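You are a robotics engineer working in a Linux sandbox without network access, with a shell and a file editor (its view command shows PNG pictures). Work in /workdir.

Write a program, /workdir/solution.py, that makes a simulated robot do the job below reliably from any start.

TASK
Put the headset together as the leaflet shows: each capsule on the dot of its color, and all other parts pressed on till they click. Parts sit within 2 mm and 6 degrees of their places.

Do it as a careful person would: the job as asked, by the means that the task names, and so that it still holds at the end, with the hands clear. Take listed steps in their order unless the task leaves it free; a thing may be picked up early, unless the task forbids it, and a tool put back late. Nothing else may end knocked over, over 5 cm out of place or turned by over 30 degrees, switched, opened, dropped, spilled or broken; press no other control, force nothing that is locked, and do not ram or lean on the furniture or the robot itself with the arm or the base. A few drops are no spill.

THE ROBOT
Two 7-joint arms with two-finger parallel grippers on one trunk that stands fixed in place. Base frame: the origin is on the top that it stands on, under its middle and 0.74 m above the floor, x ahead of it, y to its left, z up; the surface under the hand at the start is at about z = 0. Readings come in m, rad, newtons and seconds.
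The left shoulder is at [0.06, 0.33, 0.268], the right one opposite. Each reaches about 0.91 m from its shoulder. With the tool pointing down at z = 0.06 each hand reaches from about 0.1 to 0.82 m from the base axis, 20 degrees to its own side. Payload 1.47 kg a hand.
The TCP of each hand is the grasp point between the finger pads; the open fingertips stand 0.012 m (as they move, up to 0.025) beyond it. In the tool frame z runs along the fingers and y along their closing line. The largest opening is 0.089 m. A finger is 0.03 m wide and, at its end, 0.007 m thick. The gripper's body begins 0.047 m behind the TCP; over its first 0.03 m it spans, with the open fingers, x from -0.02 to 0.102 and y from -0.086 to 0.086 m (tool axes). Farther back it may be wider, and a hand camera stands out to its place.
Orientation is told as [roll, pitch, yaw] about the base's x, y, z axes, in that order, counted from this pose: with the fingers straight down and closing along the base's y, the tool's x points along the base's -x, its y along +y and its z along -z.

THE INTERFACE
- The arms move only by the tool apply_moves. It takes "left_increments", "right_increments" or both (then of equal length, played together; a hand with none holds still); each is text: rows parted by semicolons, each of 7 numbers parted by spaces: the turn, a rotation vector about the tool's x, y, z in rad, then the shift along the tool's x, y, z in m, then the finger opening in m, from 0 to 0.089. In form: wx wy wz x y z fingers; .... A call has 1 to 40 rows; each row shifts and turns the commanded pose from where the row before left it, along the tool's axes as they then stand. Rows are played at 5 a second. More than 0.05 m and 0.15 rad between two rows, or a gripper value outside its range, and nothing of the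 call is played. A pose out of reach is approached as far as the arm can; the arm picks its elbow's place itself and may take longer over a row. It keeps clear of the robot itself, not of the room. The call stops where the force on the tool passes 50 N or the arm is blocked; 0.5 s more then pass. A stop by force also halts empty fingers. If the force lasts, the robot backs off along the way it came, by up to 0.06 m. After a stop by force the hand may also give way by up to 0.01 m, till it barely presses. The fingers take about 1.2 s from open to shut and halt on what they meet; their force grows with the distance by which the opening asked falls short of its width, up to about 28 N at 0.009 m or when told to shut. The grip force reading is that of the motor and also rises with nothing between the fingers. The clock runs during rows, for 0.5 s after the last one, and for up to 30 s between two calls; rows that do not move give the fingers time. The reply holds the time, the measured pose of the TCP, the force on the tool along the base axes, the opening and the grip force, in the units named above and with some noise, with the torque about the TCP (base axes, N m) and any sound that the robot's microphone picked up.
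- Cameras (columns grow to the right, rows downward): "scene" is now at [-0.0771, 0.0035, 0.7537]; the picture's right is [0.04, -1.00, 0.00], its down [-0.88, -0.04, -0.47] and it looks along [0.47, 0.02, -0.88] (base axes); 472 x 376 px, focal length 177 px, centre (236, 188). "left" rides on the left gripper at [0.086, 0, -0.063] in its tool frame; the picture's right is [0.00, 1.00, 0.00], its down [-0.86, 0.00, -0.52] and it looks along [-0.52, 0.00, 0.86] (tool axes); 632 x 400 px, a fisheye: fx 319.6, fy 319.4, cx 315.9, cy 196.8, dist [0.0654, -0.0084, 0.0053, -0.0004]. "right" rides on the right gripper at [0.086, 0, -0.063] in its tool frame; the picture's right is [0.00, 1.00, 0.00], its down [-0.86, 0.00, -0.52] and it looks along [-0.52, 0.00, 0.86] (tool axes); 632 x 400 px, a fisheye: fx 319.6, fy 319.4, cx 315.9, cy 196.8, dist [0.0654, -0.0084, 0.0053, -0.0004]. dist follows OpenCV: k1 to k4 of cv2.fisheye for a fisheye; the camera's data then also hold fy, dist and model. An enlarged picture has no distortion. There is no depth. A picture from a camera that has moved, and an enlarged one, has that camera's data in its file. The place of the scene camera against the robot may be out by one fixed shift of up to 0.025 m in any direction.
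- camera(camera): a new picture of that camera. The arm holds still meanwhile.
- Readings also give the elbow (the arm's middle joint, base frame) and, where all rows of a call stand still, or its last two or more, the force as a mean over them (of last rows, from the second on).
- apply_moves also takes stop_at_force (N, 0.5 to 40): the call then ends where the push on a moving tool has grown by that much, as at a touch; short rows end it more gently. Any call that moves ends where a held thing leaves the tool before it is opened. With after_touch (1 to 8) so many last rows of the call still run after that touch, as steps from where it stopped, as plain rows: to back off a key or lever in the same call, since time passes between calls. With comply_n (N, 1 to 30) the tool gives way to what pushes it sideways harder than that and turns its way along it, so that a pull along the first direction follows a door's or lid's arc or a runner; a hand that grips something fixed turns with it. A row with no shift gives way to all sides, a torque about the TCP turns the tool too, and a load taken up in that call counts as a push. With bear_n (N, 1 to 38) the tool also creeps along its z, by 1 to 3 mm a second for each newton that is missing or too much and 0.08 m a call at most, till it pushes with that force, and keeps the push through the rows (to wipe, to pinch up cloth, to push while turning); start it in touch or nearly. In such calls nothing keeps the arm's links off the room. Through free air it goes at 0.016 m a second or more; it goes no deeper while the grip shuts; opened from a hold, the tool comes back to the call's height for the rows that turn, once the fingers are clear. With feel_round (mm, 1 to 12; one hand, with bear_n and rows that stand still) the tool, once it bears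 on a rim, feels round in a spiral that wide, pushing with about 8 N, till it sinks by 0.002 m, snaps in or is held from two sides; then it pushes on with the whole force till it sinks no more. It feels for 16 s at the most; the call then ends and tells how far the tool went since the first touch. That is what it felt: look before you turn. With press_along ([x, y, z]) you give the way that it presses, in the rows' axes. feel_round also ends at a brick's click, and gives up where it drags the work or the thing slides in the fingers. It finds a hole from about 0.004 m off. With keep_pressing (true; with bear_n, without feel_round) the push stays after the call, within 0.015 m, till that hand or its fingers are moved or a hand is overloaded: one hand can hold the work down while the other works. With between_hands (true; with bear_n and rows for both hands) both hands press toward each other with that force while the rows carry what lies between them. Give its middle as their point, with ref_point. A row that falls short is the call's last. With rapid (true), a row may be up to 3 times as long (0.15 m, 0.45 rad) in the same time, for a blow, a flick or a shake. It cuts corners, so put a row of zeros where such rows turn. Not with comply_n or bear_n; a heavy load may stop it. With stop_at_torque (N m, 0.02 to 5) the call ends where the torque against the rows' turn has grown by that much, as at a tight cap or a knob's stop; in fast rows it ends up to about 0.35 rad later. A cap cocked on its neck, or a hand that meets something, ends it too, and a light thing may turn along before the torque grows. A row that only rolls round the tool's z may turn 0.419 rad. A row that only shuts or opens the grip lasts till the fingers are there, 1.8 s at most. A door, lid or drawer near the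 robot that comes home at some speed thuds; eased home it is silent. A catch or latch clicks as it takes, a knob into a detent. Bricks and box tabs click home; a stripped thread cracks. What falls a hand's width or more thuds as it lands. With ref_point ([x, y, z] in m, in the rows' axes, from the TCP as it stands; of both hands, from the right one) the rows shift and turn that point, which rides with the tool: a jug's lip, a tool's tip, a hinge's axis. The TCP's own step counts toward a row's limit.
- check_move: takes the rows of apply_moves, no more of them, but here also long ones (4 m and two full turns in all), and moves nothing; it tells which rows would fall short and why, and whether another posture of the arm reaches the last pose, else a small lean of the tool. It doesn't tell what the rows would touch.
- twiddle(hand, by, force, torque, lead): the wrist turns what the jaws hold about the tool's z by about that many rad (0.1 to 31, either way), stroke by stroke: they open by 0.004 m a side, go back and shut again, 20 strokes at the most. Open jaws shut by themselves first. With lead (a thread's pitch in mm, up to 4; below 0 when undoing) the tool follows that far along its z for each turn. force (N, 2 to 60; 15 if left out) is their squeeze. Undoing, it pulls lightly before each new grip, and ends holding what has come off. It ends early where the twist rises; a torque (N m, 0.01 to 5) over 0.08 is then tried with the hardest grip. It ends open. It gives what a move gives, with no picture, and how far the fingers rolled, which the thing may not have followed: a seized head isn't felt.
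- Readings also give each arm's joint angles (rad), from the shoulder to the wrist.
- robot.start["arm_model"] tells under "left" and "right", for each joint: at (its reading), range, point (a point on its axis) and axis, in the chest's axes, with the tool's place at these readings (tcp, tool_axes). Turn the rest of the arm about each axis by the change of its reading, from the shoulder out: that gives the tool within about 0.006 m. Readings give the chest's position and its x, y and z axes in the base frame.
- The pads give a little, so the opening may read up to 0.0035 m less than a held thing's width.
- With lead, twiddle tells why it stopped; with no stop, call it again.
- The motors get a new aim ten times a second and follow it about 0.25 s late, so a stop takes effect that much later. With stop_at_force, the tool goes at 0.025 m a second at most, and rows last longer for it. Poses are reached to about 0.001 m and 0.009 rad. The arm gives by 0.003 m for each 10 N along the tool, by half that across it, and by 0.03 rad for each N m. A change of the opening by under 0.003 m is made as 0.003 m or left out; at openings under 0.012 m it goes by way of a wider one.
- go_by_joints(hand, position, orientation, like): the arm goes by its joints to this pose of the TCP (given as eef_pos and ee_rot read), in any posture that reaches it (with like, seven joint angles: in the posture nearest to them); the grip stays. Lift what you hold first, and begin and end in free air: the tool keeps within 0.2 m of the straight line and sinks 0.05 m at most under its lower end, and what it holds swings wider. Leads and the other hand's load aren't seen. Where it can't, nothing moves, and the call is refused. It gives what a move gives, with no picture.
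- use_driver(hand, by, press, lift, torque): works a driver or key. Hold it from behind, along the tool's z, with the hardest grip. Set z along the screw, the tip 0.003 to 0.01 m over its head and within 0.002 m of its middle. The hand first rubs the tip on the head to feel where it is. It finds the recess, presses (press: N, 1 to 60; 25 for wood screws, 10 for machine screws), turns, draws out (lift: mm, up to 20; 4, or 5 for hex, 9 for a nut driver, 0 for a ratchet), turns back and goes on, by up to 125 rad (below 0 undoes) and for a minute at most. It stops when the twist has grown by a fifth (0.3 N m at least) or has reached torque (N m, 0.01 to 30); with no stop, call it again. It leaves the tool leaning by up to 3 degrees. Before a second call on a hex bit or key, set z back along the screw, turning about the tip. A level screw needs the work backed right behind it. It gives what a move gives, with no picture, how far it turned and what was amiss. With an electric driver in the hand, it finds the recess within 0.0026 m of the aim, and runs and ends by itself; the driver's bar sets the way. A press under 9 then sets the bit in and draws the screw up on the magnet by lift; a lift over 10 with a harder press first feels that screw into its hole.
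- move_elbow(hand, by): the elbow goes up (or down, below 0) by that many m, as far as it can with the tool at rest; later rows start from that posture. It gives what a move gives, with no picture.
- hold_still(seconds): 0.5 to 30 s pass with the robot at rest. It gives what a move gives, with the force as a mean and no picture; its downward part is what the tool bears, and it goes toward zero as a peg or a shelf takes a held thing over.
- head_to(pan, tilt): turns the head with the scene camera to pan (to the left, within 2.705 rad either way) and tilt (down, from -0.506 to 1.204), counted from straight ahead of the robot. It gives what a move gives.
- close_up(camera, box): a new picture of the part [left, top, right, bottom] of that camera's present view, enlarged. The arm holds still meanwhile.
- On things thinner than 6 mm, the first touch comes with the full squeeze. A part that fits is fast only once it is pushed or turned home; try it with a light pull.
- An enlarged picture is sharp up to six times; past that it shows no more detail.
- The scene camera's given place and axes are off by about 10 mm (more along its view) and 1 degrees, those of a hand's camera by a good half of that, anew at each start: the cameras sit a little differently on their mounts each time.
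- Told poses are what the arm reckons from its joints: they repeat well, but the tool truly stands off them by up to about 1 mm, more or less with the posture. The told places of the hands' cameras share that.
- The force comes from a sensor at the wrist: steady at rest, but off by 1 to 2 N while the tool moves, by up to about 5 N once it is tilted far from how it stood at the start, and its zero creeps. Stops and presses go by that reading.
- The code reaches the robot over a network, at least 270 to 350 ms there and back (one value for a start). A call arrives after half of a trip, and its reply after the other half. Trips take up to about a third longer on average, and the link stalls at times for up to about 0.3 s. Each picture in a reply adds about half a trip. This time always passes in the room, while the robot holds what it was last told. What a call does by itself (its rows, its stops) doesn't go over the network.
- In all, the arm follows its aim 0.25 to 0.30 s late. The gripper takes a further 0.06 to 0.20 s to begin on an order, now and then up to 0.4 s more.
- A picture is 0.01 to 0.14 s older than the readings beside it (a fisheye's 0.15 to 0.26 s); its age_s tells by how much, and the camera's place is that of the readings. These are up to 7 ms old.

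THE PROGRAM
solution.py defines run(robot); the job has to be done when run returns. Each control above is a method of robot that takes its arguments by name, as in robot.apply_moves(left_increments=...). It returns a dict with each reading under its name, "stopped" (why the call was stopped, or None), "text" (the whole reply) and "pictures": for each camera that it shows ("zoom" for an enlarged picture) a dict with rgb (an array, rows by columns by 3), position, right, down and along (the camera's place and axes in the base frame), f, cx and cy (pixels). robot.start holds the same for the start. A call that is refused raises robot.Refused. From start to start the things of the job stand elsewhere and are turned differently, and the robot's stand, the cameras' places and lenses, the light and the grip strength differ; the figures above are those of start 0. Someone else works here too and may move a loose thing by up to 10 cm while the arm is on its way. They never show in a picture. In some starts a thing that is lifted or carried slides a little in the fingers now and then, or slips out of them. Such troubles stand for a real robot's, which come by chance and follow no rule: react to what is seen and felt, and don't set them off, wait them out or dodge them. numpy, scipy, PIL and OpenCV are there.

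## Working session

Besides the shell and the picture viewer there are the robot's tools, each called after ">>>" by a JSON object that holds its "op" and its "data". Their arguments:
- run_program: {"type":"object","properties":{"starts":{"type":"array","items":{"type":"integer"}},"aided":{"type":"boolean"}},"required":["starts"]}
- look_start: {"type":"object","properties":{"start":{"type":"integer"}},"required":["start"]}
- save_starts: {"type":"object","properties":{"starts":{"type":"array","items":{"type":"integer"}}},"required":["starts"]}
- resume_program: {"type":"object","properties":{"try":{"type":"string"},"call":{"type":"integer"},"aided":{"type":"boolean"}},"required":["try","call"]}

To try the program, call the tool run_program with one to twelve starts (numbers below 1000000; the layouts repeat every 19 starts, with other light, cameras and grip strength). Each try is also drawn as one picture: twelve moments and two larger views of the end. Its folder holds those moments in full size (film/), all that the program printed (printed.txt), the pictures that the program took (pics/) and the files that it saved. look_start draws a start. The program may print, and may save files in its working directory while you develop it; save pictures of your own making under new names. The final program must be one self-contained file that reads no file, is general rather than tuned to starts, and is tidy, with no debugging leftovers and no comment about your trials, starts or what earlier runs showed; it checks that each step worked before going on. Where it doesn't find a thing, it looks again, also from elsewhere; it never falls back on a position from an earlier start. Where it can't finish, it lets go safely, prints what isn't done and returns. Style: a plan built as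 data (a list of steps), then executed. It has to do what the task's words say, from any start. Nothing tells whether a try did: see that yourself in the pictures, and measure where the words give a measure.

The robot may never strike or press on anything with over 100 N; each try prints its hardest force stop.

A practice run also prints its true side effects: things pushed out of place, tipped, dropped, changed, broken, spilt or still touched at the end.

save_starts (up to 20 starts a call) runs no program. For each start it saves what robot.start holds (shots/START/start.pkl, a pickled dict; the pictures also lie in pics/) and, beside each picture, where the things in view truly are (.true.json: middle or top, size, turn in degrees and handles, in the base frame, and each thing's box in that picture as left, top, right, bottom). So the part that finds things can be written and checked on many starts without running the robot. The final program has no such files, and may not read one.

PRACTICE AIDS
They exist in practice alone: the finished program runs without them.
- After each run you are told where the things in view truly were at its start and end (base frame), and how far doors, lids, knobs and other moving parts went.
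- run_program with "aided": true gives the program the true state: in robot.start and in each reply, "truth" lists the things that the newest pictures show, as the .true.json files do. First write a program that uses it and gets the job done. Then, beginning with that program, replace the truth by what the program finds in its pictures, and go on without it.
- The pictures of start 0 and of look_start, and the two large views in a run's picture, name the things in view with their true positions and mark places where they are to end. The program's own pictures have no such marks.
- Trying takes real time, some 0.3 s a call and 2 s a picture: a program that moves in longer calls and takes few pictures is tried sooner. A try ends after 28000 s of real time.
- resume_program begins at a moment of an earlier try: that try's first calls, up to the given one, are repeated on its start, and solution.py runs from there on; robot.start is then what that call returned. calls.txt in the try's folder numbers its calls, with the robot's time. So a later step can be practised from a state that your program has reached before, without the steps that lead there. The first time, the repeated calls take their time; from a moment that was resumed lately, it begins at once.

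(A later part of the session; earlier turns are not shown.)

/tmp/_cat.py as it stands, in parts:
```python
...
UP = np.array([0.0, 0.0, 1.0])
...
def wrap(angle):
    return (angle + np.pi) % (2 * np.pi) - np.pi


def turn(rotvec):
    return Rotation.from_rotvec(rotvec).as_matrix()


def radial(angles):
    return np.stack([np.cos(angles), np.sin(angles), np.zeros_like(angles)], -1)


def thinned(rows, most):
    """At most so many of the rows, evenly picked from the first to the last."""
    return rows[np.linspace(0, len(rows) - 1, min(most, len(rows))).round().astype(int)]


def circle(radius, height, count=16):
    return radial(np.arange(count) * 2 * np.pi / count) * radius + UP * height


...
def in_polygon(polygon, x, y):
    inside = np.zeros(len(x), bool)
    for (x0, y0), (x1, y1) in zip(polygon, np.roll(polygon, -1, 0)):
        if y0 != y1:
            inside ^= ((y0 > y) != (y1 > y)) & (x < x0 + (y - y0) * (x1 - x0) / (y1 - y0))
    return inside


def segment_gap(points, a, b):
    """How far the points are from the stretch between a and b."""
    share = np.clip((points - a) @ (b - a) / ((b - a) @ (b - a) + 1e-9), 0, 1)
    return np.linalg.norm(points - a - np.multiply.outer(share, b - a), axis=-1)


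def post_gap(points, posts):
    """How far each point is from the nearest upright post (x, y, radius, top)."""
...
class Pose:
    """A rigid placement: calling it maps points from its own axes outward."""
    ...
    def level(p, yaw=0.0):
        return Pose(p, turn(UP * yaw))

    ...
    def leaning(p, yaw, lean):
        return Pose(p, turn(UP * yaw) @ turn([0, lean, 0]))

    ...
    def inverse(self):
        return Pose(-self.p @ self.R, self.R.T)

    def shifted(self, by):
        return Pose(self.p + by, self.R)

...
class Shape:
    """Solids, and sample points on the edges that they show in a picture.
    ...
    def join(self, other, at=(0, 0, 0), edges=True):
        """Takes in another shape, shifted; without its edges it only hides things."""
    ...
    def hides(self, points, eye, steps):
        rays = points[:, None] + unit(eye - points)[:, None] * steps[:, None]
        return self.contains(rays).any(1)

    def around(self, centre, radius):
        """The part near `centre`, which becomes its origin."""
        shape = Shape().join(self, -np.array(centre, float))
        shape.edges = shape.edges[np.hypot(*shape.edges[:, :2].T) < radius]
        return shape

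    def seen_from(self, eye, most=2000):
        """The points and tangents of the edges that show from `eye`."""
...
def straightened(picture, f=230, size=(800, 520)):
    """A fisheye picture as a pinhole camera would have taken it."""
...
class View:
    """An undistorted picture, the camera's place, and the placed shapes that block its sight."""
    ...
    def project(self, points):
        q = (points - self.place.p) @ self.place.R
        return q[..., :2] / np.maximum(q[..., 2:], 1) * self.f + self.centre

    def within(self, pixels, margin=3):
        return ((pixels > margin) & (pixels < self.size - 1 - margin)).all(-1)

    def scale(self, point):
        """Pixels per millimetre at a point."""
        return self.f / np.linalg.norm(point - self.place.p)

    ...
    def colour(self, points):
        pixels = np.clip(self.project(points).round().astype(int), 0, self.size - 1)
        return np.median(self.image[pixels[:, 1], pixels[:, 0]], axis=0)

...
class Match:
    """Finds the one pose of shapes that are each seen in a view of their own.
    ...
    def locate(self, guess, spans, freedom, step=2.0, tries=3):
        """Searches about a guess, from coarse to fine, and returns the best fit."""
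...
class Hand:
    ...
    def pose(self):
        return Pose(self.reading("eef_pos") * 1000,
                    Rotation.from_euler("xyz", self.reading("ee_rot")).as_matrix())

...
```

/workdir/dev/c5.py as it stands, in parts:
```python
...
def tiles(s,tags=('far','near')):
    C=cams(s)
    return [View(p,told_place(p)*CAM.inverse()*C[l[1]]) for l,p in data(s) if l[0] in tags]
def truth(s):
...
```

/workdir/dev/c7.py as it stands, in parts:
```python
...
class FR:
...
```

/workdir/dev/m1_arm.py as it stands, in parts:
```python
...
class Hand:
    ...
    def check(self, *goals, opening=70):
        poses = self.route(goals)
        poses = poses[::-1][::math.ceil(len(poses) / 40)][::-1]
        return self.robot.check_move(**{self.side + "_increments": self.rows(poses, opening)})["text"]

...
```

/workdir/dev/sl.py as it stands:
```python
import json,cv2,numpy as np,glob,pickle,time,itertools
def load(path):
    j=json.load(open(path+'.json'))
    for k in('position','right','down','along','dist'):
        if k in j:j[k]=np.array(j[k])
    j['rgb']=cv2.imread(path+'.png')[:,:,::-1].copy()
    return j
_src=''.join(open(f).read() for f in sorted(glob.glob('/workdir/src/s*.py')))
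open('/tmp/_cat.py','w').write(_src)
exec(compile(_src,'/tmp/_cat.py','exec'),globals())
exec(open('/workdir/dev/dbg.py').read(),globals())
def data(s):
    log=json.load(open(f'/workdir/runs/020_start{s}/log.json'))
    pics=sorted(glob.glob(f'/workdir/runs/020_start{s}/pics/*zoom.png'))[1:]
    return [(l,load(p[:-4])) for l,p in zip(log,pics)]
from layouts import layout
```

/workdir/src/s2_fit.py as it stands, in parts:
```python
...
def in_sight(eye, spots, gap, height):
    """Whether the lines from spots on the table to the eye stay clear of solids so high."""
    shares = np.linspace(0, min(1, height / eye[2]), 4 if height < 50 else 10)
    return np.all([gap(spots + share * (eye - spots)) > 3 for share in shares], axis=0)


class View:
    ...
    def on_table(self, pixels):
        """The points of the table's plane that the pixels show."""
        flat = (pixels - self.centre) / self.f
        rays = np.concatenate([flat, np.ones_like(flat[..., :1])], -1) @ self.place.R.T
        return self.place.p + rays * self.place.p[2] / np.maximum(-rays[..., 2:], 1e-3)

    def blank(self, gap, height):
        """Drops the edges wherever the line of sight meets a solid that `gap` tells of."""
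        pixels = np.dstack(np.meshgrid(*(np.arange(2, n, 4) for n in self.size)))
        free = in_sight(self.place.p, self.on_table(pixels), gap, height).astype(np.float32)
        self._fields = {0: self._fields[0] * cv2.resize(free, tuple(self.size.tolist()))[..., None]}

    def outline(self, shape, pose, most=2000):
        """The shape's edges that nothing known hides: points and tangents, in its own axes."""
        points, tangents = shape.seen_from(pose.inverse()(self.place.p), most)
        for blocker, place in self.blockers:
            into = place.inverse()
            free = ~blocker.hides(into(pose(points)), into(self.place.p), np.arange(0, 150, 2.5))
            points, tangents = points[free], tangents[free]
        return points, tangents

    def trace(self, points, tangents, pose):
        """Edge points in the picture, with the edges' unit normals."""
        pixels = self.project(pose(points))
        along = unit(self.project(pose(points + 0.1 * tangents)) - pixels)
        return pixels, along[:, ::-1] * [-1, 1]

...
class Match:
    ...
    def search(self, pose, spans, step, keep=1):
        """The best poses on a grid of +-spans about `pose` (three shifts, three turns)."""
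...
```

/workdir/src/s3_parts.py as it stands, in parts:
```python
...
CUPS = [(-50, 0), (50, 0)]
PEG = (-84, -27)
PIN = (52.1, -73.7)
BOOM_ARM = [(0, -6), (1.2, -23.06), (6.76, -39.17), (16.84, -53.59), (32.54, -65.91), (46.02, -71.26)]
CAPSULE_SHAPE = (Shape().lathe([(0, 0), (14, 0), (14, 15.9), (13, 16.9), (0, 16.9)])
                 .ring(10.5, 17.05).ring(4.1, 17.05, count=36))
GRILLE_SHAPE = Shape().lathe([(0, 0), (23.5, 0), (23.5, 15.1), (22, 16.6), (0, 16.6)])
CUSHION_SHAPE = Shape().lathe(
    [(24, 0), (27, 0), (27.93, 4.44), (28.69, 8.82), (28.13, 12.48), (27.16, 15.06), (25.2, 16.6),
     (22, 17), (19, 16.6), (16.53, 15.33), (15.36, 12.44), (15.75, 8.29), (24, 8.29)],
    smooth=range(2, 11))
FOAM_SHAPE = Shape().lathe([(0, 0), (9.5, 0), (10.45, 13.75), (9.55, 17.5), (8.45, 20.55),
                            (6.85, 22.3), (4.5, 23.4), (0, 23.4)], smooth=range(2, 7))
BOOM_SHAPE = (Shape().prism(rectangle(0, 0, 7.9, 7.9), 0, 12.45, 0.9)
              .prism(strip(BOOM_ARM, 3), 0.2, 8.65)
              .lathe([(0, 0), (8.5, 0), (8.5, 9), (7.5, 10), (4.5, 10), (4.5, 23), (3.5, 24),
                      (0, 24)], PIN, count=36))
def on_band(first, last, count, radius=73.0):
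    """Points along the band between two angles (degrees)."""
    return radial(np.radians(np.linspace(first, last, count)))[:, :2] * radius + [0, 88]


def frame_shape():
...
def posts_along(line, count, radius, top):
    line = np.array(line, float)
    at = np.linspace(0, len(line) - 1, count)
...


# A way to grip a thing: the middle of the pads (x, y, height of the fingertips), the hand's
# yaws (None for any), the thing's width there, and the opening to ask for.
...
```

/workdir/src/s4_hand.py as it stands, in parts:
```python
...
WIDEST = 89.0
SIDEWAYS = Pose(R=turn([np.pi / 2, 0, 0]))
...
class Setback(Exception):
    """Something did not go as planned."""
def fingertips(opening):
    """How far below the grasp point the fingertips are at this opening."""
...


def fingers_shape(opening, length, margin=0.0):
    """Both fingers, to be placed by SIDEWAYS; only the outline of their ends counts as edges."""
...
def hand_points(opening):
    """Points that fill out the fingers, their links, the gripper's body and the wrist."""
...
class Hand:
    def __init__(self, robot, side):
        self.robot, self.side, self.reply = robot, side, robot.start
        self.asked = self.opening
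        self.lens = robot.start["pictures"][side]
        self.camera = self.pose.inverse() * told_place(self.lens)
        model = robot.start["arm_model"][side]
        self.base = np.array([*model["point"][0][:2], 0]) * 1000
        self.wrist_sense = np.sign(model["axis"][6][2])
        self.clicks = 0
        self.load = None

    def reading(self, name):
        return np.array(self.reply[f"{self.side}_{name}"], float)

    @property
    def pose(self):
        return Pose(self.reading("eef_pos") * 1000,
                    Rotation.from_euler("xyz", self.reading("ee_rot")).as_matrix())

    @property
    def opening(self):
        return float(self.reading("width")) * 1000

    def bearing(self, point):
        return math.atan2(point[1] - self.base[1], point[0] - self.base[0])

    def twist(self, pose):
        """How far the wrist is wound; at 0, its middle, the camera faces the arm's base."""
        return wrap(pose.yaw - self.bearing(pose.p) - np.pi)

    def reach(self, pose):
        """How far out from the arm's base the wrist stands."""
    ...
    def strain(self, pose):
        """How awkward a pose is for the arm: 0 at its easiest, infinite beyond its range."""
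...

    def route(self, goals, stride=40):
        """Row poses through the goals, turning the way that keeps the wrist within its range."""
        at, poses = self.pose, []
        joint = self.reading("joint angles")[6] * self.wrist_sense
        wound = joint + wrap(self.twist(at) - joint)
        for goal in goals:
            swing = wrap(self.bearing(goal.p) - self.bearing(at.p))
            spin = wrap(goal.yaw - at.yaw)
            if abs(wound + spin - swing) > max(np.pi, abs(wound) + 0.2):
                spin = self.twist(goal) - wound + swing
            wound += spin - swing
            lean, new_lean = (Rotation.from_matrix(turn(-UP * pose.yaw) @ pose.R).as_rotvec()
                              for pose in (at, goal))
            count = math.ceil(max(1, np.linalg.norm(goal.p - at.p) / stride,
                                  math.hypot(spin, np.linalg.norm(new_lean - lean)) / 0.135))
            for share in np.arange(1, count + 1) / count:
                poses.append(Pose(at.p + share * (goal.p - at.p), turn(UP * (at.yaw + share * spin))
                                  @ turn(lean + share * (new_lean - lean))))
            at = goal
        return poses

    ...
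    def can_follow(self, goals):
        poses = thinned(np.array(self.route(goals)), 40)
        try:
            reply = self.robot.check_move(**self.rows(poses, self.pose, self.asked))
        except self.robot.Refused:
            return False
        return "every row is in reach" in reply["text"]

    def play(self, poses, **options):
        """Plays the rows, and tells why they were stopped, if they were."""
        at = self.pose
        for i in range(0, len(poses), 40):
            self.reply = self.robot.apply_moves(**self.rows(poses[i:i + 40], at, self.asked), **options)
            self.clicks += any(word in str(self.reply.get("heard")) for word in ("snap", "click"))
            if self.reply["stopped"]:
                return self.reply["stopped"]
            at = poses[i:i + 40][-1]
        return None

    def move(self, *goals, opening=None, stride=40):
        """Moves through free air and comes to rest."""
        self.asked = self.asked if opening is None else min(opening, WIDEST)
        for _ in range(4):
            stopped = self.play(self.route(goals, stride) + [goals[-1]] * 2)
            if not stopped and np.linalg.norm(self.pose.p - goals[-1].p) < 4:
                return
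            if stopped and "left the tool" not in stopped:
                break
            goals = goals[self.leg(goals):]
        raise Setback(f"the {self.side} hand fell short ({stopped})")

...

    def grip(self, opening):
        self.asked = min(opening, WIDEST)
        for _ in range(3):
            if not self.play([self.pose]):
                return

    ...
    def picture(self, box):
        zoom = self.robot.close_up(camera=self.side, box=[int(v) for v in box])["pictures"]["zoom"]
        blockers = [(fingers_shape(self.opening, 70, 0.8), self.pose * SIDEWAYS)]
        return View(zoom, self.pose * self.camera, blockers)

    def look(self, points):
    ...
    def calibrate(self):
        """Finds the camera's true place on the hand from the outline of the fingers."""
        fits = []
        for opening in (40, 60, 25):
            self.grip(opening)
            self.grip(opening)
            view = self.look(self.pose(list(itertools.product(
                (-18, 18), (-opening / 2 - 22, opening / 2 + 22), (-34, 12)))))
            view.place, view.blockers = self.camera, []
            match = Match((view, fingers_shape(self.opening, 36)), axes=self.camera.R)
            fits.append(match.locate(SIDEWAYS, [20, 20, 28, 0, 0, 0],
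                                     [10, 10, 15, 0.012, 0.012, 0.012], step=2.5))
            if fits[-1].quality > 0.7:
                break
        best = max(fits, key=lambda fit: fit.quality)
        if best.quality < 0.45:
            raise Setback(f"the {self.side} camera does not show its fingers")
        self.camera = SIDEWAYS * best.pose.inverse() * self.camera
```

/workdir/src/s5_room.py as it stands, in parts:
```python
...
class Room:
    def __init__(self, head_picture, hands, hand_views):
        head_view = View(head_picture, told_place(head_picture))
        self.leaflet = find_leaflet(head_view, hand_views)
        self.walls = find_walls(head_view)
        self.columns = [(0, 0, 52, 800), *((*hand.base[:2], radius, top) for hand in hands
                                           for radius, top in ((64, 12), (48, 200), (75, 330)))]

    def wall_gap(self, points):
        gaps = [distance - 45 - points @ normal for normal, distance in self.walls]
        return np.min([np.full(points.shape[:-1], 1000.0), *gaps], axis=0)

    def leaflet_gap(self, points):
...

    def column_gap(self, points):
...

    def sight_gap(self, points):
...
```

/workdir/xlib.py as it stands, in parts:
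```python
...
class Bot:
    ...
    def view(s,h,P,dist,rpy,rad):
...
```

View /tmp/a.png

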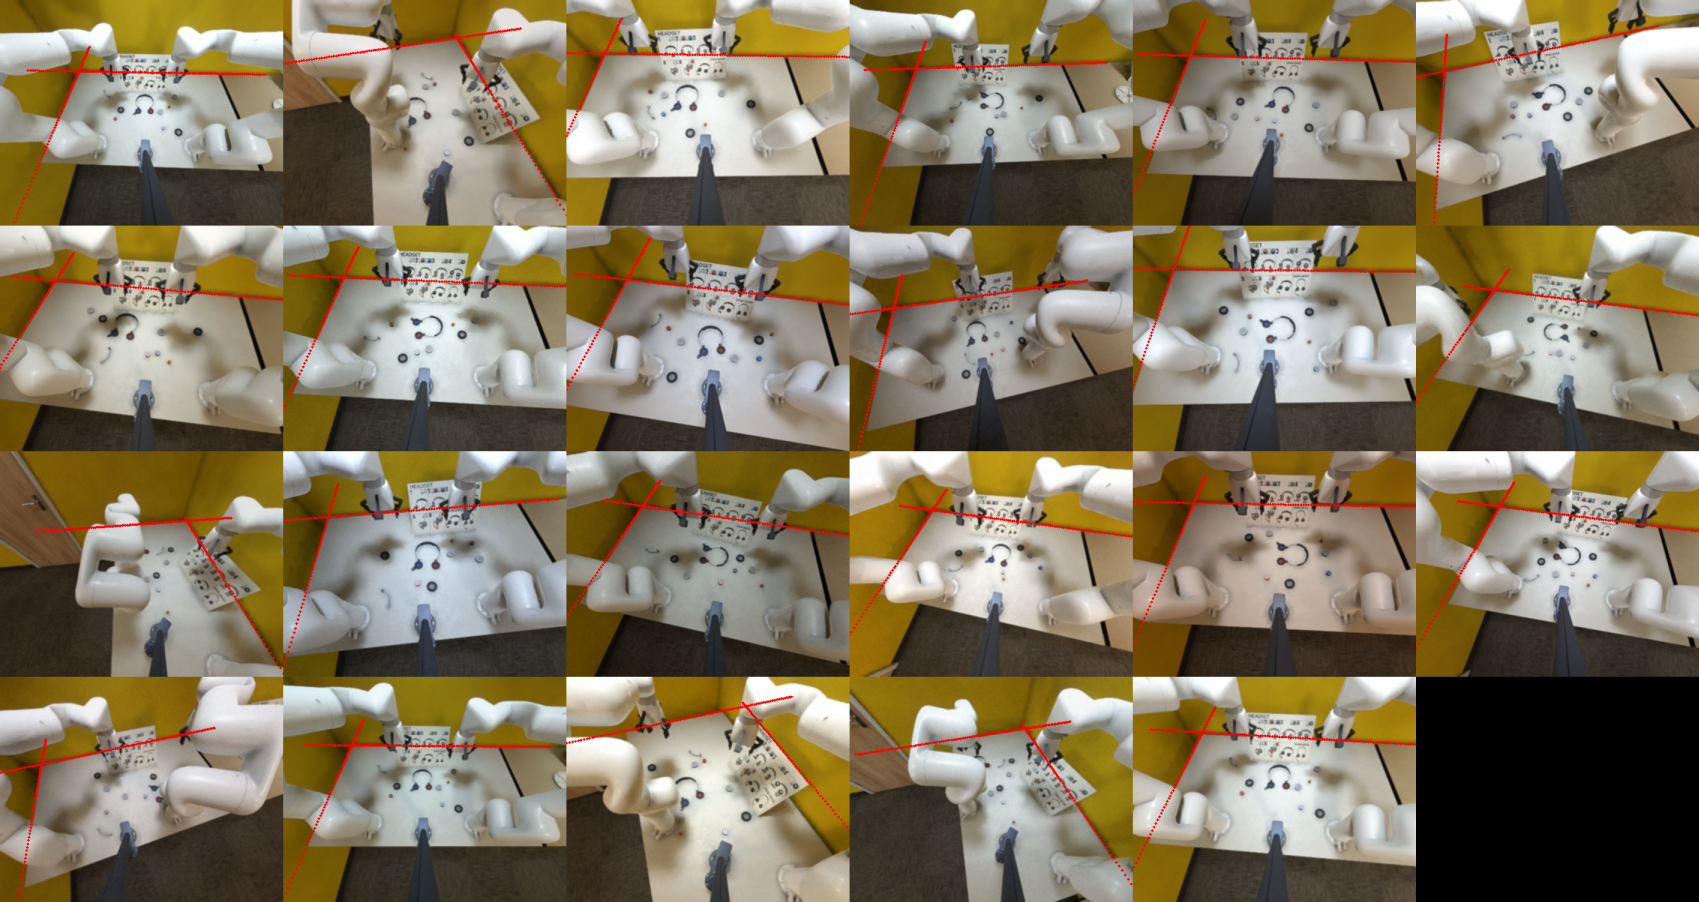

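```bash
cd /workdir
python3 - <<'E'
s=open('src/s3_parts.py').read()
a=s.index("# A way to grip a thing")
s=s[:a]+'''# Where to grip a thing: the middle of the pads (x, y, height of the fingertips), the hand's
# yaws, the thing's width there, and the opening to ask for.
Hold = namedtuple("Hold", "at yaws width squeeze")
# How a part goes on: the height of its underside when it is home, how far above that it may come
# to rest unpressed, the height from which it is lowered straight, where the fingertips press it,
# and with which forces in turn.
Mounting = namedtuple("Mounting", "home play lead press forces")
# `patch` lies where the thing has its colour; `posts` fill the room that it takes up.
# `lever` is about half its length, or 0 if it is round.
# A part is mounted in its first hold; the others serve to shift it.
Kind = namedtuple("Kind", "name shape colour patch posts lever holds mounting")

ACROSS = np.array([-np.pi / 2, np.pi / 2])
FIRM = (24, 32, 38)


def round_holds(height, width, squeeze):
    return [Hold((0, 0, tips), [0], width, squeeze) for tips in (height, 2)]


def capsule(colour):
    return Kind(f"{colour} capsule", CAPSULE_SHAPE, colour, circle(12.2, 16.9), [(0, 0, 14, 17)], 0,
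                round_holds(10, 28, 16), Mounting(5.1, 4, 12, Hold((0, 0, 17), [0], 20, 20), ()))


BLUE_CAPSULE, RED_CAPSULE = capsule("blue"), capsule("red")
GRILLE = Kind("grille", GRILLE_SHAPE, "grey", circle(19, 16.6), [(0, 0, 23.5, 16.6)], 0,
              round_holds(6, 47, 35), Mounting(9.0, 3.3, 9, Hold((0, 0, 16.6), [0], 20, 20), FIRM))
CUSHION = Kind("cushion", CUSHION_SHAPE, "black", circle(22, 17), [(0, 0, 28.7, 17)], 0,
               round_holds(5, 57.4, 54.5), Mounting(19.0, 3.3, 10, Hold((0, 0, 17), [0], 36, 36), FIRM))
FOAM = Kind("foam", FOAM_SHAPE, "orange", circle(4, 23.4), [(0, 0, 10.5, 23.4)], 0,
            round_holds(4, 20.9, 19.5), Mounting(12.8, 6, 17, Hold((0, 0, 23.4), [0], 0, 0), (9, 16, 24)))
BOOM = Kind("boom", BOOM_SHAPE, None, None,
            [(0, 0, 9.5, 12.4), (*PIN, 8.5, 10), (*PIN, 4.5, 24), *posts_along(BOOM_ARM, 16, 3.3, 8.7)], 45,
            [Hold((0, -17, 2), ACROSS, 15.8, 0), Hold((0, 0, 2), ACROSS, 15.8, 0),
             Hold((*PIN, 2), np.radians([-42, -22, -2, 138, 158, 178]), 17, 0)],
            Mounting(2.8, 3.6, 10, Hold((0, -8, 12.45), ACROSS, 0, 0), FIRM))
BAND_HOLDS = [Hold((*on_band(angle, angle, 1, radius)[0], 3), np.radians(angle) + ACROSS, width, 0)
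              for angle, radius, width in ((90, 69.5, 12), (28, 72, 7), (152, 72, 7))]
FRAME = Kind("frame", frame_shape(), None, None,
             [(*PEG, 4.5, 10), (*PEG, 9, 3), (-73, -17, 11, 3),
              *posts_along(on_band(-45, 225, 19), 48, 4, 18), *posts_along(on_band(52, 128, 7, 68), 12, 4, 15),
              *((x, y, radius, 14) for x, _ in CUPS for y, radius in ((0, 25.5), (30, 12)))],
             80, [BAND_HOLDS[0], *BAND_HOLDS], None)


def colour_name(colour, table):
    """What a colour is called, judged against the table's colour close by."""
    red, green, blue = colour / table
    if min(red, green, blue) > 0.55 * max(red, green, blue) or max(red, green, blue) < 0.2:
        return "black" if green < 0.42 else "grey"
    if blue > red:
        return "blue"
    return "red" if green - blue < 0.18 * (red - blue) else "orange"


def footprint_gap(posts, others):
    """The gap on the table between two sets of posts."""
    apart = np.linalg.norm(posts[:, None, :2] - others[:, :2], axis=2)
    return (apart - posts[:, None, 2] - others[:, 2]).min(initial=1000)


class Thing:
    """A thing on the table. While it is not `found`, its pose is where it was last."""

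    def __init__(self, kind, pose):
        self.kind, self.shape, self.own_posts = kind, kind.shape, np.array(kind.posts, float)
        self.pose, self.found, self.clicked = pose, False, False
        self.mistaken = []
        self.spins = [Pose.level((0, 0, 0), yaw)
                      for yaw in ([0] if kind.lever else np.arange(24) * np.pi / 12)]

    def posts(self, pose=None):
        tops = (pose or self.pose)(self.own_posts[:, [0, 1, 3]])
        return np.c_[tops[:, :2], self.own_posts[:, 2], tops[:, 2]]

    def rim(self):
        """Points round its underside, in its own axes."""
        return np.vstack([circle(radius, 0, 6) + [x, y, 0] for x, y, radius, _ in self.own_posts])

    def measure(self, view, guess, reach, at=(0, 0), radius=200, step=2.0):
        """Fits it, or its part round `at`, within `reach` of a guess and on the guess's level."""
        centre, lever = Pose([*at[:2], 0]), min(self.kind.lever, radius)
        match = Match((view, self.shape.around(centre.p, radius)), lever=lever or 20)
        turning = reach / 80 if lever and radius > 40 else 0
        fit = match.locate(guess * centre, [reach, reach, 0, 0, 0, turning],
                           [3, 3, 0, 0, 0, 0.04 * (turning > 0)], step)
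        return fit._replace(pose=fit.pose * centre.inverse())

    def has_its_colour(self, view, pose):
        return self.kind.colour is None or self.kind.colour == colour_name(
            view.colour(pose(self.kind.patch)), view.colour(circle(45, 0) + pose.p * [1, 1, 0]))


class Frame(Thing):
    """The frame, and the parts that have been put on it in the steps of the plan."""

    def __init__(self, pose):
        super().__init__(FRAME, pose)
        self.seats = {"peg": PEG, "pin": np.add(PEG, PIN)}
        self.parts = {}

    def seat(self, step):
        return Pose([*self.seats[step.seat], step.kind.mounting.home])

    def note(self, step, part):
        """Notes that the step's part is on its seat now, or with None that it is not."""
        self.parts = {done: on for done, on in {**self.parts, step: part}.items() if on}
        self.shape = Shape().join(FRAME.shape)
        for done, on in self.parts.items():
            self.shape.join(on.shape, self.seat(done).p)
        self.own_posts = np.vstack([FRAME.posts, *(on.posts(self.seat(done))
                                                   for done, on in self.parts.items())])

    def has_its_colour(self, view, pose):
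        """Reads the dots in the cups, as long as they are bare."""
        if self.parts:
            return True
        dots = np.array([view.colour(pose(circle(5, 5.1) + [*cup, 0])) for cup in CUPS])
        blueness = (dots[:, 2] - dots[:, 0]) / (dots[:, 2] + dots[:, 0] + 1)
        if np.ptp(blueness) > 0.4:
            self.seats.update({"blue dot": CUPS[blueness.argmax()], "red dot": CUPS[blueness.argmin()]})
        return np.ptp(blueness) > 0.4


'''
open('src/s3_parts.py','w').write(s)
E
cd dev; cat > c9.py <<'E'
from c5 import *
from c7 import FR
KK={'blue':BLUE_CAPSULE,'red':RED_CAPSULE,'grille':GRILLE,'cushion':CUSHION,'foam':FOAM}
rooms=pickle.load(open('rooms.pkl','rb'))
R={k:[] for k in [*KK,'frame']}
def go(v,s):
    for n,p in truth(s):
        if not v.within(v.project(p.p),15) or v.scale(p.p)<0.45: continue
        for k,kind in KK.items():
            if k in n:
                t=Thing(kind,p); f=t.measure(v,p,5)
                if f.quality>0.5:
                    c=v.colour(f.pose(kind.patch)); tb=v.colour(circle(45,0)+f.pose.p); r,g,b=c/tb
                    R[k].append((r,g,b,min(r,g,b)/max(r,g,b),(g-b)/(r-b+1e-6),t.has_its_colour(v,f.pose),f.quality))
        if 'frame' in n:
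            f=Frame(p).measure(v,p,6)
            if f.quality>0.5:
                d=np.array([v.colour(f.pose(circle(5,5.1)+[*c,0])) for c in CUPS]); R['frame'].append((*((d[:,2]-d[:,0])/(d[:,2]+d[:,0]+1)),f.quality))
for s in (0,115,116,117):
    for v in tiles(s): go(v,s)
for n in rooms:
    r=FR(n)
    for c,(p,Rm) in zip(('left','right'),rooms[n][3]):
        h=Hand(r,c); go(View(straightened(h.lens,f=320,size=(1000,640)),h.pose*Pose(p,Rm)),n)
for k,v in R.items():
    v=np.array(v,float); print(k,len(v)); print(np.percentile(v,[0,10,50,90,100],axis=0))
E
python3 c9.py
```

```text
blue 14
[[0.32 0.38 0.5  0.4  0.66 0.   0.52]
 [0.33 0.46 0.71 0.44 0.68 0.   0.61]
 [0.43 0.51 0.8  0.53 0.72 1.   0.68]
 [0.49 0.58 0.88 0.64 0.75 1.   0.79]
 [0.8  1.03 1.51 0.66 0.85 1.   0.83]]
red 17
[[ 0.73  0.34  0.33  0.39 -0.07  0.    0.61]
 [ 0.81  0.38  0.36  0.41 -0.03  0.    0.63]
 [ 0.85  0.44  0.44  0.52  0.02  1.    0.71]
 [ 0.93  0.56  0.54  0.6   0.09  1.    0.79]
 [ 0.95  0.59  0.61  0.64  0.11  1.    0.85]]
grille 65
[[  0.7    0.69   0.66   0.84 -22.91   1.     0.51]
 [  0.73   0.73   0.74   0.91   0.55   1.     0.54]
 [  0.82   0.84   0.87   0.95   0.67   1.     0.64]
 [  0.9    0.92   0.97   0.97   0.78   1.     0.72]
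 [  0.99   1.04   1.11   0.99   4.64   1.     0.77]]
cushion 52
[[  0.2    0.19   0.18   0.76 -79.16   0.     0.58]
 [  0.23   0.23   0.21   0.88   0.35   1.     0.64]
 [  0.27   0.27   0.29   0.95   0.82   1.     0.81]
 [  0.33   0.33   0.34   0.98   1.69   1.     0.94]
 [  0.41   0.43   0.48   0.99   6.45   1.     0.96]]
foam 24
[[0.08 0.04 0.03 0.15 0.31 0.   0.56]
 [0.75 0.38 0.12 0.17 0.34 1.   0.62]
 [0.91 0.5  0.23 0.25 0.39 1.   0.79]
 [0.96 0.63 0.44 0.41 0.41 1.   0.87]
 [1.23 0.76 0.48 0.52 0.42 1.   0.92]]
frame 22
[[ 0.37 -0.5   0.54]
 [ 0.4  -0.48  0.55]
 [ 0.46 -0.4   0.6 ]
 [ 0.52 -0.31  0.72]
 [ 0.54  0.06  0.77]]
```

```bash
cd /workdir; python3 - <<'E'
s=open('src/s3_parts.py').read()
s=s.replace('''    if min(red, green, blue) > 0.55 * max(red, green, blue) or max(red, green, blue) < 0.2:
        return "black" if green < 0.42 else "grey"''','''    if max(red, green, blue) < 0.4 or min(red, green, blue) > 0.73 * max(red, green, blue):
        return "black" if green < 0.55 else "grey"''').replace("0.18 * (red - blue)","0.21 * (red - blue)")
open('src/s3_parts.py','w').write(s)

s=open('src/s2_fit.py').read()
a=s.index('    def outline(self'); b=s.index('    def trace')
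s=s[:a]+'''    def unblocked(self, points):
        free = np.ones(len(points), bool)
        for blocker, place in self.blockers:
            into = place.inverse()
            free &= ~blocker.hides(into(points), into(self.place.p), np.arange(0, self.place.p[2], 2.5))
        return free

    def outline(self, shape, pose, most=2000):
        """The shape's edges that nothing known hides: points and tangents, in its own axes."""
        points, tangents = shape.seen_from(pose.inverse()(self.place.p), most)
        free = self.unblocked(pose(points))
        return points[free], tangents[free]

'''+s[b:]
open('src/s2_fit.py','w').write(s)

s=open('src/s4_hand.py').read()
s=s.replace('''        self.clicks = 0
        self.load = None
''','''        self.clicks = 0
        self.load = self.grip = None
''')
a=s.index('    def route(self'); b=s.index('        at, poses = self.pose, []')
s=s[:a]+'''    def elbow(self, pose):
        """About where the elbow stands, from the lengths of the upper arm and the forearm."""
        wrist = pose(UP * 270)
        out, up = self.reach(pose) - 76, wrist[2] - 268
        span = math.hypot(out, up)
        slope = math.atan2(up, out) + math.acos(np.clip((span ** 2 + 298 ** 2 - 351 ** 2)
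                                                        / (2 * 298 * span), -1, 1))
        return self.base + 298 * math.cos(slope) * radial(self.bearing(wrist))

    def polar(self, bearing, radius, height, twist=0.0, lean=0.0):
        return Pose.leaning(self.base + radius * radial(bearing) + UP * height,
                            bearing + np.pi + twist, lean)

    def route(self, goals, stride=40, swivel=0.135):
        """Row poses through the goals, turning the way that keeps the wrist within its range."""
'''+s[b:]
s=s.replace("np.linalg.norm(new_lean - lean)) / 0.135))","np.linalg.norm(new_lean - lean)) / swivel))")
s=s.replace("poses = thinned(np.array(self.route(goals)), 40)","poses = self.route(goals, 150, 0.5)")
s=s.replace('''            if self.reply["stopped"]:
                return self.reply["stopped"]
''','''            if self.load and "left the tool" in str(self.reply["stopped"]):
                self.lose_load()
            if self.reply["stopped"]:
                return self.reply["stopped"]
''')
s=s.replace('''    def move(self, *goals''','''    @property
    def load_pose(self):
        return self.pose * self.grip.place.inverse()

    def lose_load(self):
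        thing, self.load = self.load, None
        thing.pose, thing.found = Pose.level(self.load_pose.p * [1, 1, 0]), False
        raise Setback(f"the {thing.kind.name} has left the fingers")

    def move(self, *goals''')
s=s.replace("def grip(self, opening)","def set_fingers(self, opening)").replace("self.grip(opening)","self.set_fingers(opening)")
s=s.replace('''        blockers = [(fingers_shape(self.opening, 70, 0.8), self.pose * SIDEWAYS)]
        return View(zoom, self.pose * self.camera, blockers)
''','''        fingers = fingers_shape(self.opening, 70, 0.8), self.pose * SIDEWAYS
        return View(zoom, self.pose * self.camera, [fingers])
''')
open('src/s4_hand.py','w').write(s)
E
cat > src/s6_bench.py <<'E'
# ----------------------------------------------------------------------------
# Finding a way for a hand
# ----------------------------------------------------------------------------

HOVER = 45.0
# `place` is the hand's pose in the thing's axes; `quality` is that of the fit that measured it.
Grip = namedtuple("Grip", "hold place lean quality", defaults=(0, 0))
# With the thing at `pose` (spun, if it is round), the hand stands at pose * grip.place.
Way = namedtuple("Way", "cost hand grip pose")


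def grips(holds, leans=(0,)):
    """The grips in these holds. A leaning finger grips with the lower corner of its end."""
    return [Grip(hold, Pose.leaning(hold.at + UP * 4.4 * math.sin(-lean), yaw, lean)
                 * Pose([8 * (lean < 0), 0, fingertips(hold.width)]), lean)
            for hold in holds for yaw in hold.yaws for lean in leans]


def cheapest(ways):
    return min([way.cost for way in ways], default=np.inf)


def shortfall(gap, wanted):
    return np.maximum(0, 1 - gap / wanted) ** 2


class Bench:
    """The hands, the room, and the things on the table."""

    def __init__(self, robot):
        self.hands = [Hand(robot, side) for side in ("left", "right")]
        self.things, self.frame, self.room, self.shunned = [], None, None, []

    def loose(self):
        """The things that lie on the table by themselves, as far as is known."""
        taken = [*self.frame.parts.values(), *(hand.load for hand in self.hands)]
        return [thing for thing in self.things if thing not in taken]

    def posts(self, *but):
        return np.vstack([np.zeros((0, 4)), *(thing.posts() for thing in self.loose()
                                              if thing.found and thing not in but)])

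    def shun(self, hand, pose):
        """Makes this pose of the hand, and those like it, a later choice from now on."""
        self.shunned.append((hand, pose))

    def cost(self, hand, pose, opening, posts):
        """How awkward and how tight it is for the hand to stand at a pose; infinite if it can't."""
        cost = hand.strain(pose)
        if cost == np.inf:
            return cost
        points = pose(hand_points(opening))
        posts = posts[(posts[:, 3] > points[:, 2].min() - 1.5)
                      & (np.linalg.norm(posts[:, :2] - pose.p[:2], axis=1) < 170)]
        things = post_gap(points[points[:, 2] < 60], posts).min(initial=100)
        leaflet, walls, robot = self.room.gaps(hand, pose, points)
        if things < 2 or leaflet < 0 or walls < 0 or robot < -30:
            return np.inf
        for failed_hand, failed in self.shunned:
            cost += 3 * (failed_hand is hand) * math.exp(
                -np.sum((failed.p - pose.p) ** 2) / 60 ** 2 - np.sum((failed.R - pose.R) ** 2))
        return cost + shortfall(np.array([things, leaflet, robot]), [12, 25, 40]) @ [3, 2, 2]

    def ways(self, hand, grip, thing, pose, posts, slack=14):
        """The ways for a hand to have a thing at a pose in this grip, from the easiest on."""
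        poses = [pose * spin for spin in thing.spins]
        ways = [Way(self.cost(hand, pose * grip.place, grip.hold.width + slack, posts) - 3 * grip.lean,
                    hand, grip, pose) for pose in poses]
        return sorted((way for way in ways if way.cost < np.inf), key=lambda way: way.cost)

    def paths(self, hand, goal):
        """Lists of poses that lead the hand through free air to the goal, from the best on."""
        start, posts = hand.pose, self.posts()
        body = hand_points(max(hand.opening, hand.asked))
        if hand.load:
            body = np.vstack([body, hand.grip.place.inverse()(hand.load.rim())])

        def gaps(poses):
            points = np.array([pose(body) for pose in poses])
            return np.c_[post_gap(points[:, body[:, 2] < 60], posts).min(1),
                         [self.room.gaps(hand, *pair) for pair in zip(poses, points)],
                         [hand.reach(pose) - 170 for pose in poses]]

        least = np.minimum(gaps([start, goal]).min(0) - 2, [4, 4, 0, -10, 0])
        ends = np.array([(hand.bearing(pose.p), hand.reach(pose), hand.twist(pose)) for pose in (start, goal)])
        bends = np.linspace(*ends, 3 + int(np.ptp(ends[:, 0]) / 0.7))[1:-1]
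        rated, floor = [], max(start.p[2], goal.p[2])
        for height in (floor, *(height for height in (floor + 25, 200, 340) if height > floor)):
            raised = [pose.shifted(UP * (height - pose.p[2])) for pose in (start, goal)]
            for via in ([], [hand.polar(bearing, max(reach, 300), height, twist)
                             for bearing, reach, twist in bends]):
                goals = [raised[0], *via, raised[1], goal]
                along = gaps(hand.route(goals, 25, 0.25))
                if (along >= least).all():
                    rated.append((len(along) / 15 + shortfall(along, [14, 30, 20, 40, 50]).sum(), goals))
        return [goals for _, goals in sorted(rated, key=lambda item: item[0])]

    def make_room(self, hand, goals):
        """Has the other hand rest where it is well clear of this one's way."""
        other, = (each for each in self.hands if each is not hand)
        swept = np.array([np.linspace(hand.base, pose.p, 8)[2:, :2]
                          for pose in (hand.pose, *hand.route(goals, 80, 9))]).reshape(-1, 2)

        def gap(rest):
            return segment_gap(swept, (other.base + rest.p)[:2] / 2, rest.p[:2]).min()

        if gap(other.pose) > 290:
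            return
        rests = [other.polar(bearing, radius, 330) for bearing in np.radians(np.arange(-150, 151, 15))
                 for radius in (300, 400)]
        rests = [rest for rest in rests if self.cost(other, rest, WIDEST, self.posts()) < 0.5]
        rests.sort(key=lambda rest: 0.1 * np.linalg.norm(rest.p - other.pose.p) - min(gap(rest), 400))
        for rest in rests[:4]:
            if gap(rest) < gap(other.pose) + 20:
                return
            for path in self.paths(other, rest)[:2]:
                if other.can_follow(path):
                    other.move(*path)
                    return

    def travel(self, hand, goal, then=()):
        """Takes the hand to the goal, if it gets there and could go on from there; tells whether."""
        for path in self.paths(hand, goal)[:2]:
            self.make_room(hand, [*path, *then])
            if hand.can_follow([*path, *then]):
                hand.move(*path, stride=25 if hand.load else 40)
                return True
        return False

    def approach(self, ways, ahead=0):
        """Takes a hand to hover by the first of the ways that it can reach, and returns that way."""
        for way in ways:
            goal = way.pose * way.grip.place
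            hover = goal.shifted(UP * HOVER + ahead * radial(goal.yaw))
            if self.travel(way.hand, hover, [goal]):
                return way
            self.shun(way.hand, goal)
        raise Setback("no hand gets there")

    def free_places(self, thing, near):
        """Poses at which the thing would lie free on the table, from the nearest on."""
        table = cv2.convexHull(self.room.known_table.astype(np.float32))[:, 0]
        others = self.posts(thing)
        moves = np.array(list(itertools.product(
            *[np.arange(-10, 11) * 40] * 2, np.arange(-5, 7) * np.pi / 6 if thing.kind.lever else [0])))
        for x, y, yaw in moves[np.argsort(np.linalg.norm(moves * [1, 1, thing.kind.lever], axis=1))]:
            pose = Pose.level([near.p[0] + x, near.p[1] + y, 0], near.yaw + yaw)
            posts = thing.posts(pose)
            if (footprint_gap(posts, others) > 22 and in_polygon(table, *posts[:, :2].T).all()
                    and self.room.clearance(posts) > 25):
                yield pose


E
cat > src/s7_survey.py <<'E'
# ----------------------------------------------------------------------------
# Searching the table with the hands' cameras
# ----------------------------------------------------------------------------

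SURVEY_BOX = (126, 0, 506, 380)


class Survey:
    def __init__(self, bench):
        self.bench, room = bench, bench.room
        spots = np.array(list(itertools.product(np.arange(-200, 900, 30), np.arange(-900, 900, 30), [0.0])))
        self.spots = spots[(room.sight_gap(spots) > 0) & (room.wall_gap(spots) > -45)]
        self.posts = [(hand, pose) for hand in bench.hands for pose in itertools.starmap(
            hand.polar, itertools.product(np.radians(np.arange(-140, 141, 20)), (270, 390, 510), [300],
                                          (-1.6, -0.8, 0, 0.8, 1.6), (0.2, 0.54)))
                      if bench.cost(hand, pose, WIDEST, np.zeros((0, 4))) < 1]
        self.cover = np.array([self.shown(pose * hand.camera) for hand, pose in self.posts])
        self.visits = np.zeros(len(self.posts))

    def shown(self, camera):
        """How well a picture from this place shows each spot: 0 to 1."""
        q = camera.inverse()(self.spots)
        off_axis = np.abs(q[:, :2] + [0, 0.1] * q[:, 2:]).max(1) / np.maximum(q[:, 2], 1)
        cover = np.clip((0.6 - off_axis) / 0.2, 0, 1) * np.clip((620 - np.linalg.norm(q, axis=1)) / 150, 0, 1)
        cover[cover > 0] *= in_sight(camera.p, self.spots[cover > 0], self.bench.room.sight_gap, 800)
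        return cover

    def missing(self):
        return [thing for thing in self.bench.loose() if not thing.found]

    def find(self, wanted):
        """Looks from place after place until the things are found, first where they were last."""
        unseen = np.ones(len(self.spots))
        for _ in range(40):
            missing = [thing for thing in wanted if not thing.found]
            if not missing:
                return
            apart = np.array([np.linalg.norm(self.spots - thing.pose.p, axis=1) for thing in missing])
            interest = unseen * (np.exp(-(apart / 130) ** 2) + 0.1 * np.exp(-(apart / 450) ** 4)).sum(0)
            detour = np.array([np.linalg.norm(pose.p - hand.pose.p) + 100 * abs(wrap(pose.yaw - hand.pose.yaw))
                               for hand, pose in self.posts])
            best = np.argmax(self.cover @ interest / (1 + detour / 2000) / (1 + self.visits))
            self.visits[best] += 1
            hand, pose = self.posts[best]
            hand.asked = WIDEST
            if self.bench.travel(hand, pose):
                self.study(hand.picture(SURVEY_BOX))
                unseen *= 1 - 0.93 * self.cover[best]
            else:
                self.visits[best] += 10
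        raise Setback("not found: " + ", ".join(thing.kind.name for thing in missing))

    def study(self, view):
        """Checks the known things that a picture shows, and searches it for the missing ones."""
        frame = self.bench.frame
        view.blank(self.bench.room.sight_gap, 800)
        for thing in sorted(self.bench.loose(), key=lambda thing: (thing is not frame, not thing.found)):
            if thing.found and self.in_view(view, thing, thing.pose):
                self.adopt(view, thing, [thing.pose], 0.4)
            if not thing.found:
                step = 3 + thing.kind.lever / 20
                middle = Pose(view.on_table(view.size / 2))
                self.adopt(view, thing, thing.match(view).search(
                    middle, [300, 300, 0, 0, 0, np.pi * (thing.kind.lever > 0)], step, keep=6), 0.52)
            if thing.found:
                view.blank(lambda points, posts=thing.posts(): post_gap(points, posts), 40)

    def in_view(self, view, thing, pose):
        points = thinned(pose(thing.rim()), 40)
        clear = (view.within(view.project(points)) & view.unblocked(points)
                 & in_sight(view.place.p, points, self.bench.room.sight_gap, 800))
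        return clear.mean() > 0.7 and view.scale(pose.p) > 0.8

    def adopt(self, view, thing, guesses, least):
        """Takes the best fit near the guesses that is clear, has the colour and lies on free table."""
        others = self.bench.posts(thing)
        thing.found = False
        for fit in sorted((thing.measure(view, guess, 5) for guess in guesses), key=lambda fit: -fit.quality):
            doubts = sum(np.linalg.norm(fit.pose.p - spot) < 10 for spot in thing.mistaken)
            free = thing is self.bench.frame or footprint_gap(thing.posts(fit.pose), others) > -4
            if (fit.quality > least + 0.1 * doubts and free and self.in_view(view, thing, fit.pose)
                    and thing.has_its_colour(view, fit.pose)):
                thing.pose, thing.found = fit.pose, True
                break
        for other in self.bench.loose():
            if thing.found and other is not thing and footprint_gap(thing.posts(), other.posts()) < -4:
                other.found = False


E
python3 - <<'E'
s=open('/workdir/src/s5_room.py').read()
s=s.replace('''        self.columns = [(0, 0, 52, 800), *((*hand.base[:2], radius, top) for hand in hands
                                           for radius, top in ((64, 12), (48, 200), (75, 330)))]
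''','''        self.columns = [(0, 0, 52, 800), *((*hand.base[:2], radius, top) for hand in hands
                                           for radius, top in ((64, 12), (48, 200), (75, 330)))]
        self.known_table = np.vstack([np.array(self.columns)[:, :2],
                                      self.leaflet([(-210, 0, 0), (210, 0, 0)])[:, :2]])
''')
s=s.rstrip()+'''

    def clearance(self, posts):
        """How far a thing's posts stand from all of it."""
        feet = posts[:, :3] * [1, 1, 0]
        return np.min(np.minimum(self.sight_gap(feet), self.wall_gap(feet) + 45) - posts[:, 2])

    def gaps(self, hand, pose, points):
        """The room that a hand's points and its arm leave to the leaflet, the walls and the robot."""
        mast = segment_gap(np.zeros(2), hand.base[:2], pose(UP * 270)[:2]) - 70
        return (self.leaflet_gap(points).min(),
                min(self.wall_gap(points).min(), self.wall_gap(hand.elbow(pose)) - 60),
                min(self.column_gap(points).min(), mast))


'''
open('/workdir/src/s5_room.py','w').write(s)
s=open('/workdir/src/s3_parts.py').read()
s=s.replace('''    def measure(self, view, guess, reach, at=(0, 0), radius=200, step=2.0):
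        """Fits it, or its part round `at`, within `reach` of a guess and on the guess's level."""
        centre, lever = Pose([*at[:2], 0]), min(self.kind.lever, radius)
        match = Match((view, self.shape.around(centre.p, radius)), lever=lever or 20)
        turning = reach / 80 if lever and radius > 40 else 0
        fit = match.locate(guess * centre, [reach, reach, 0, 0, 0, turning],
                           [3, 3, 0, 0, 0, 0.04 * (turning > 0)], step)
''','''    def match(self, view, at=(0, 0, 0), radius=200):
        return Match((view, self.shape.around(at, radius)), lever=min(self.kind.lever, radius) or 20)

    def measure(self, view, guess, reach, at=(0, 0), radius=200):
        """Fits it, or its part round `at`, within `reach` of a guess and on the guess's level."""
        centre, turns = Pose([*at[:2], 0]), self.kind.lever > 0 and radius > 40
        fit = self.match(view, centre.p, radius).locate(
            guess * centre, [reach, reach, 0, 0, 0, turns * reach / 80], [3, 3, 0, 0, 0, turns * 0.04],
            step=min(2, reach / 2), tries=1 + 2 * (reach > 5))
''')
open('/workdir/src/s3_parts.py','w').write(s)
E
```

```text
(no output)
```

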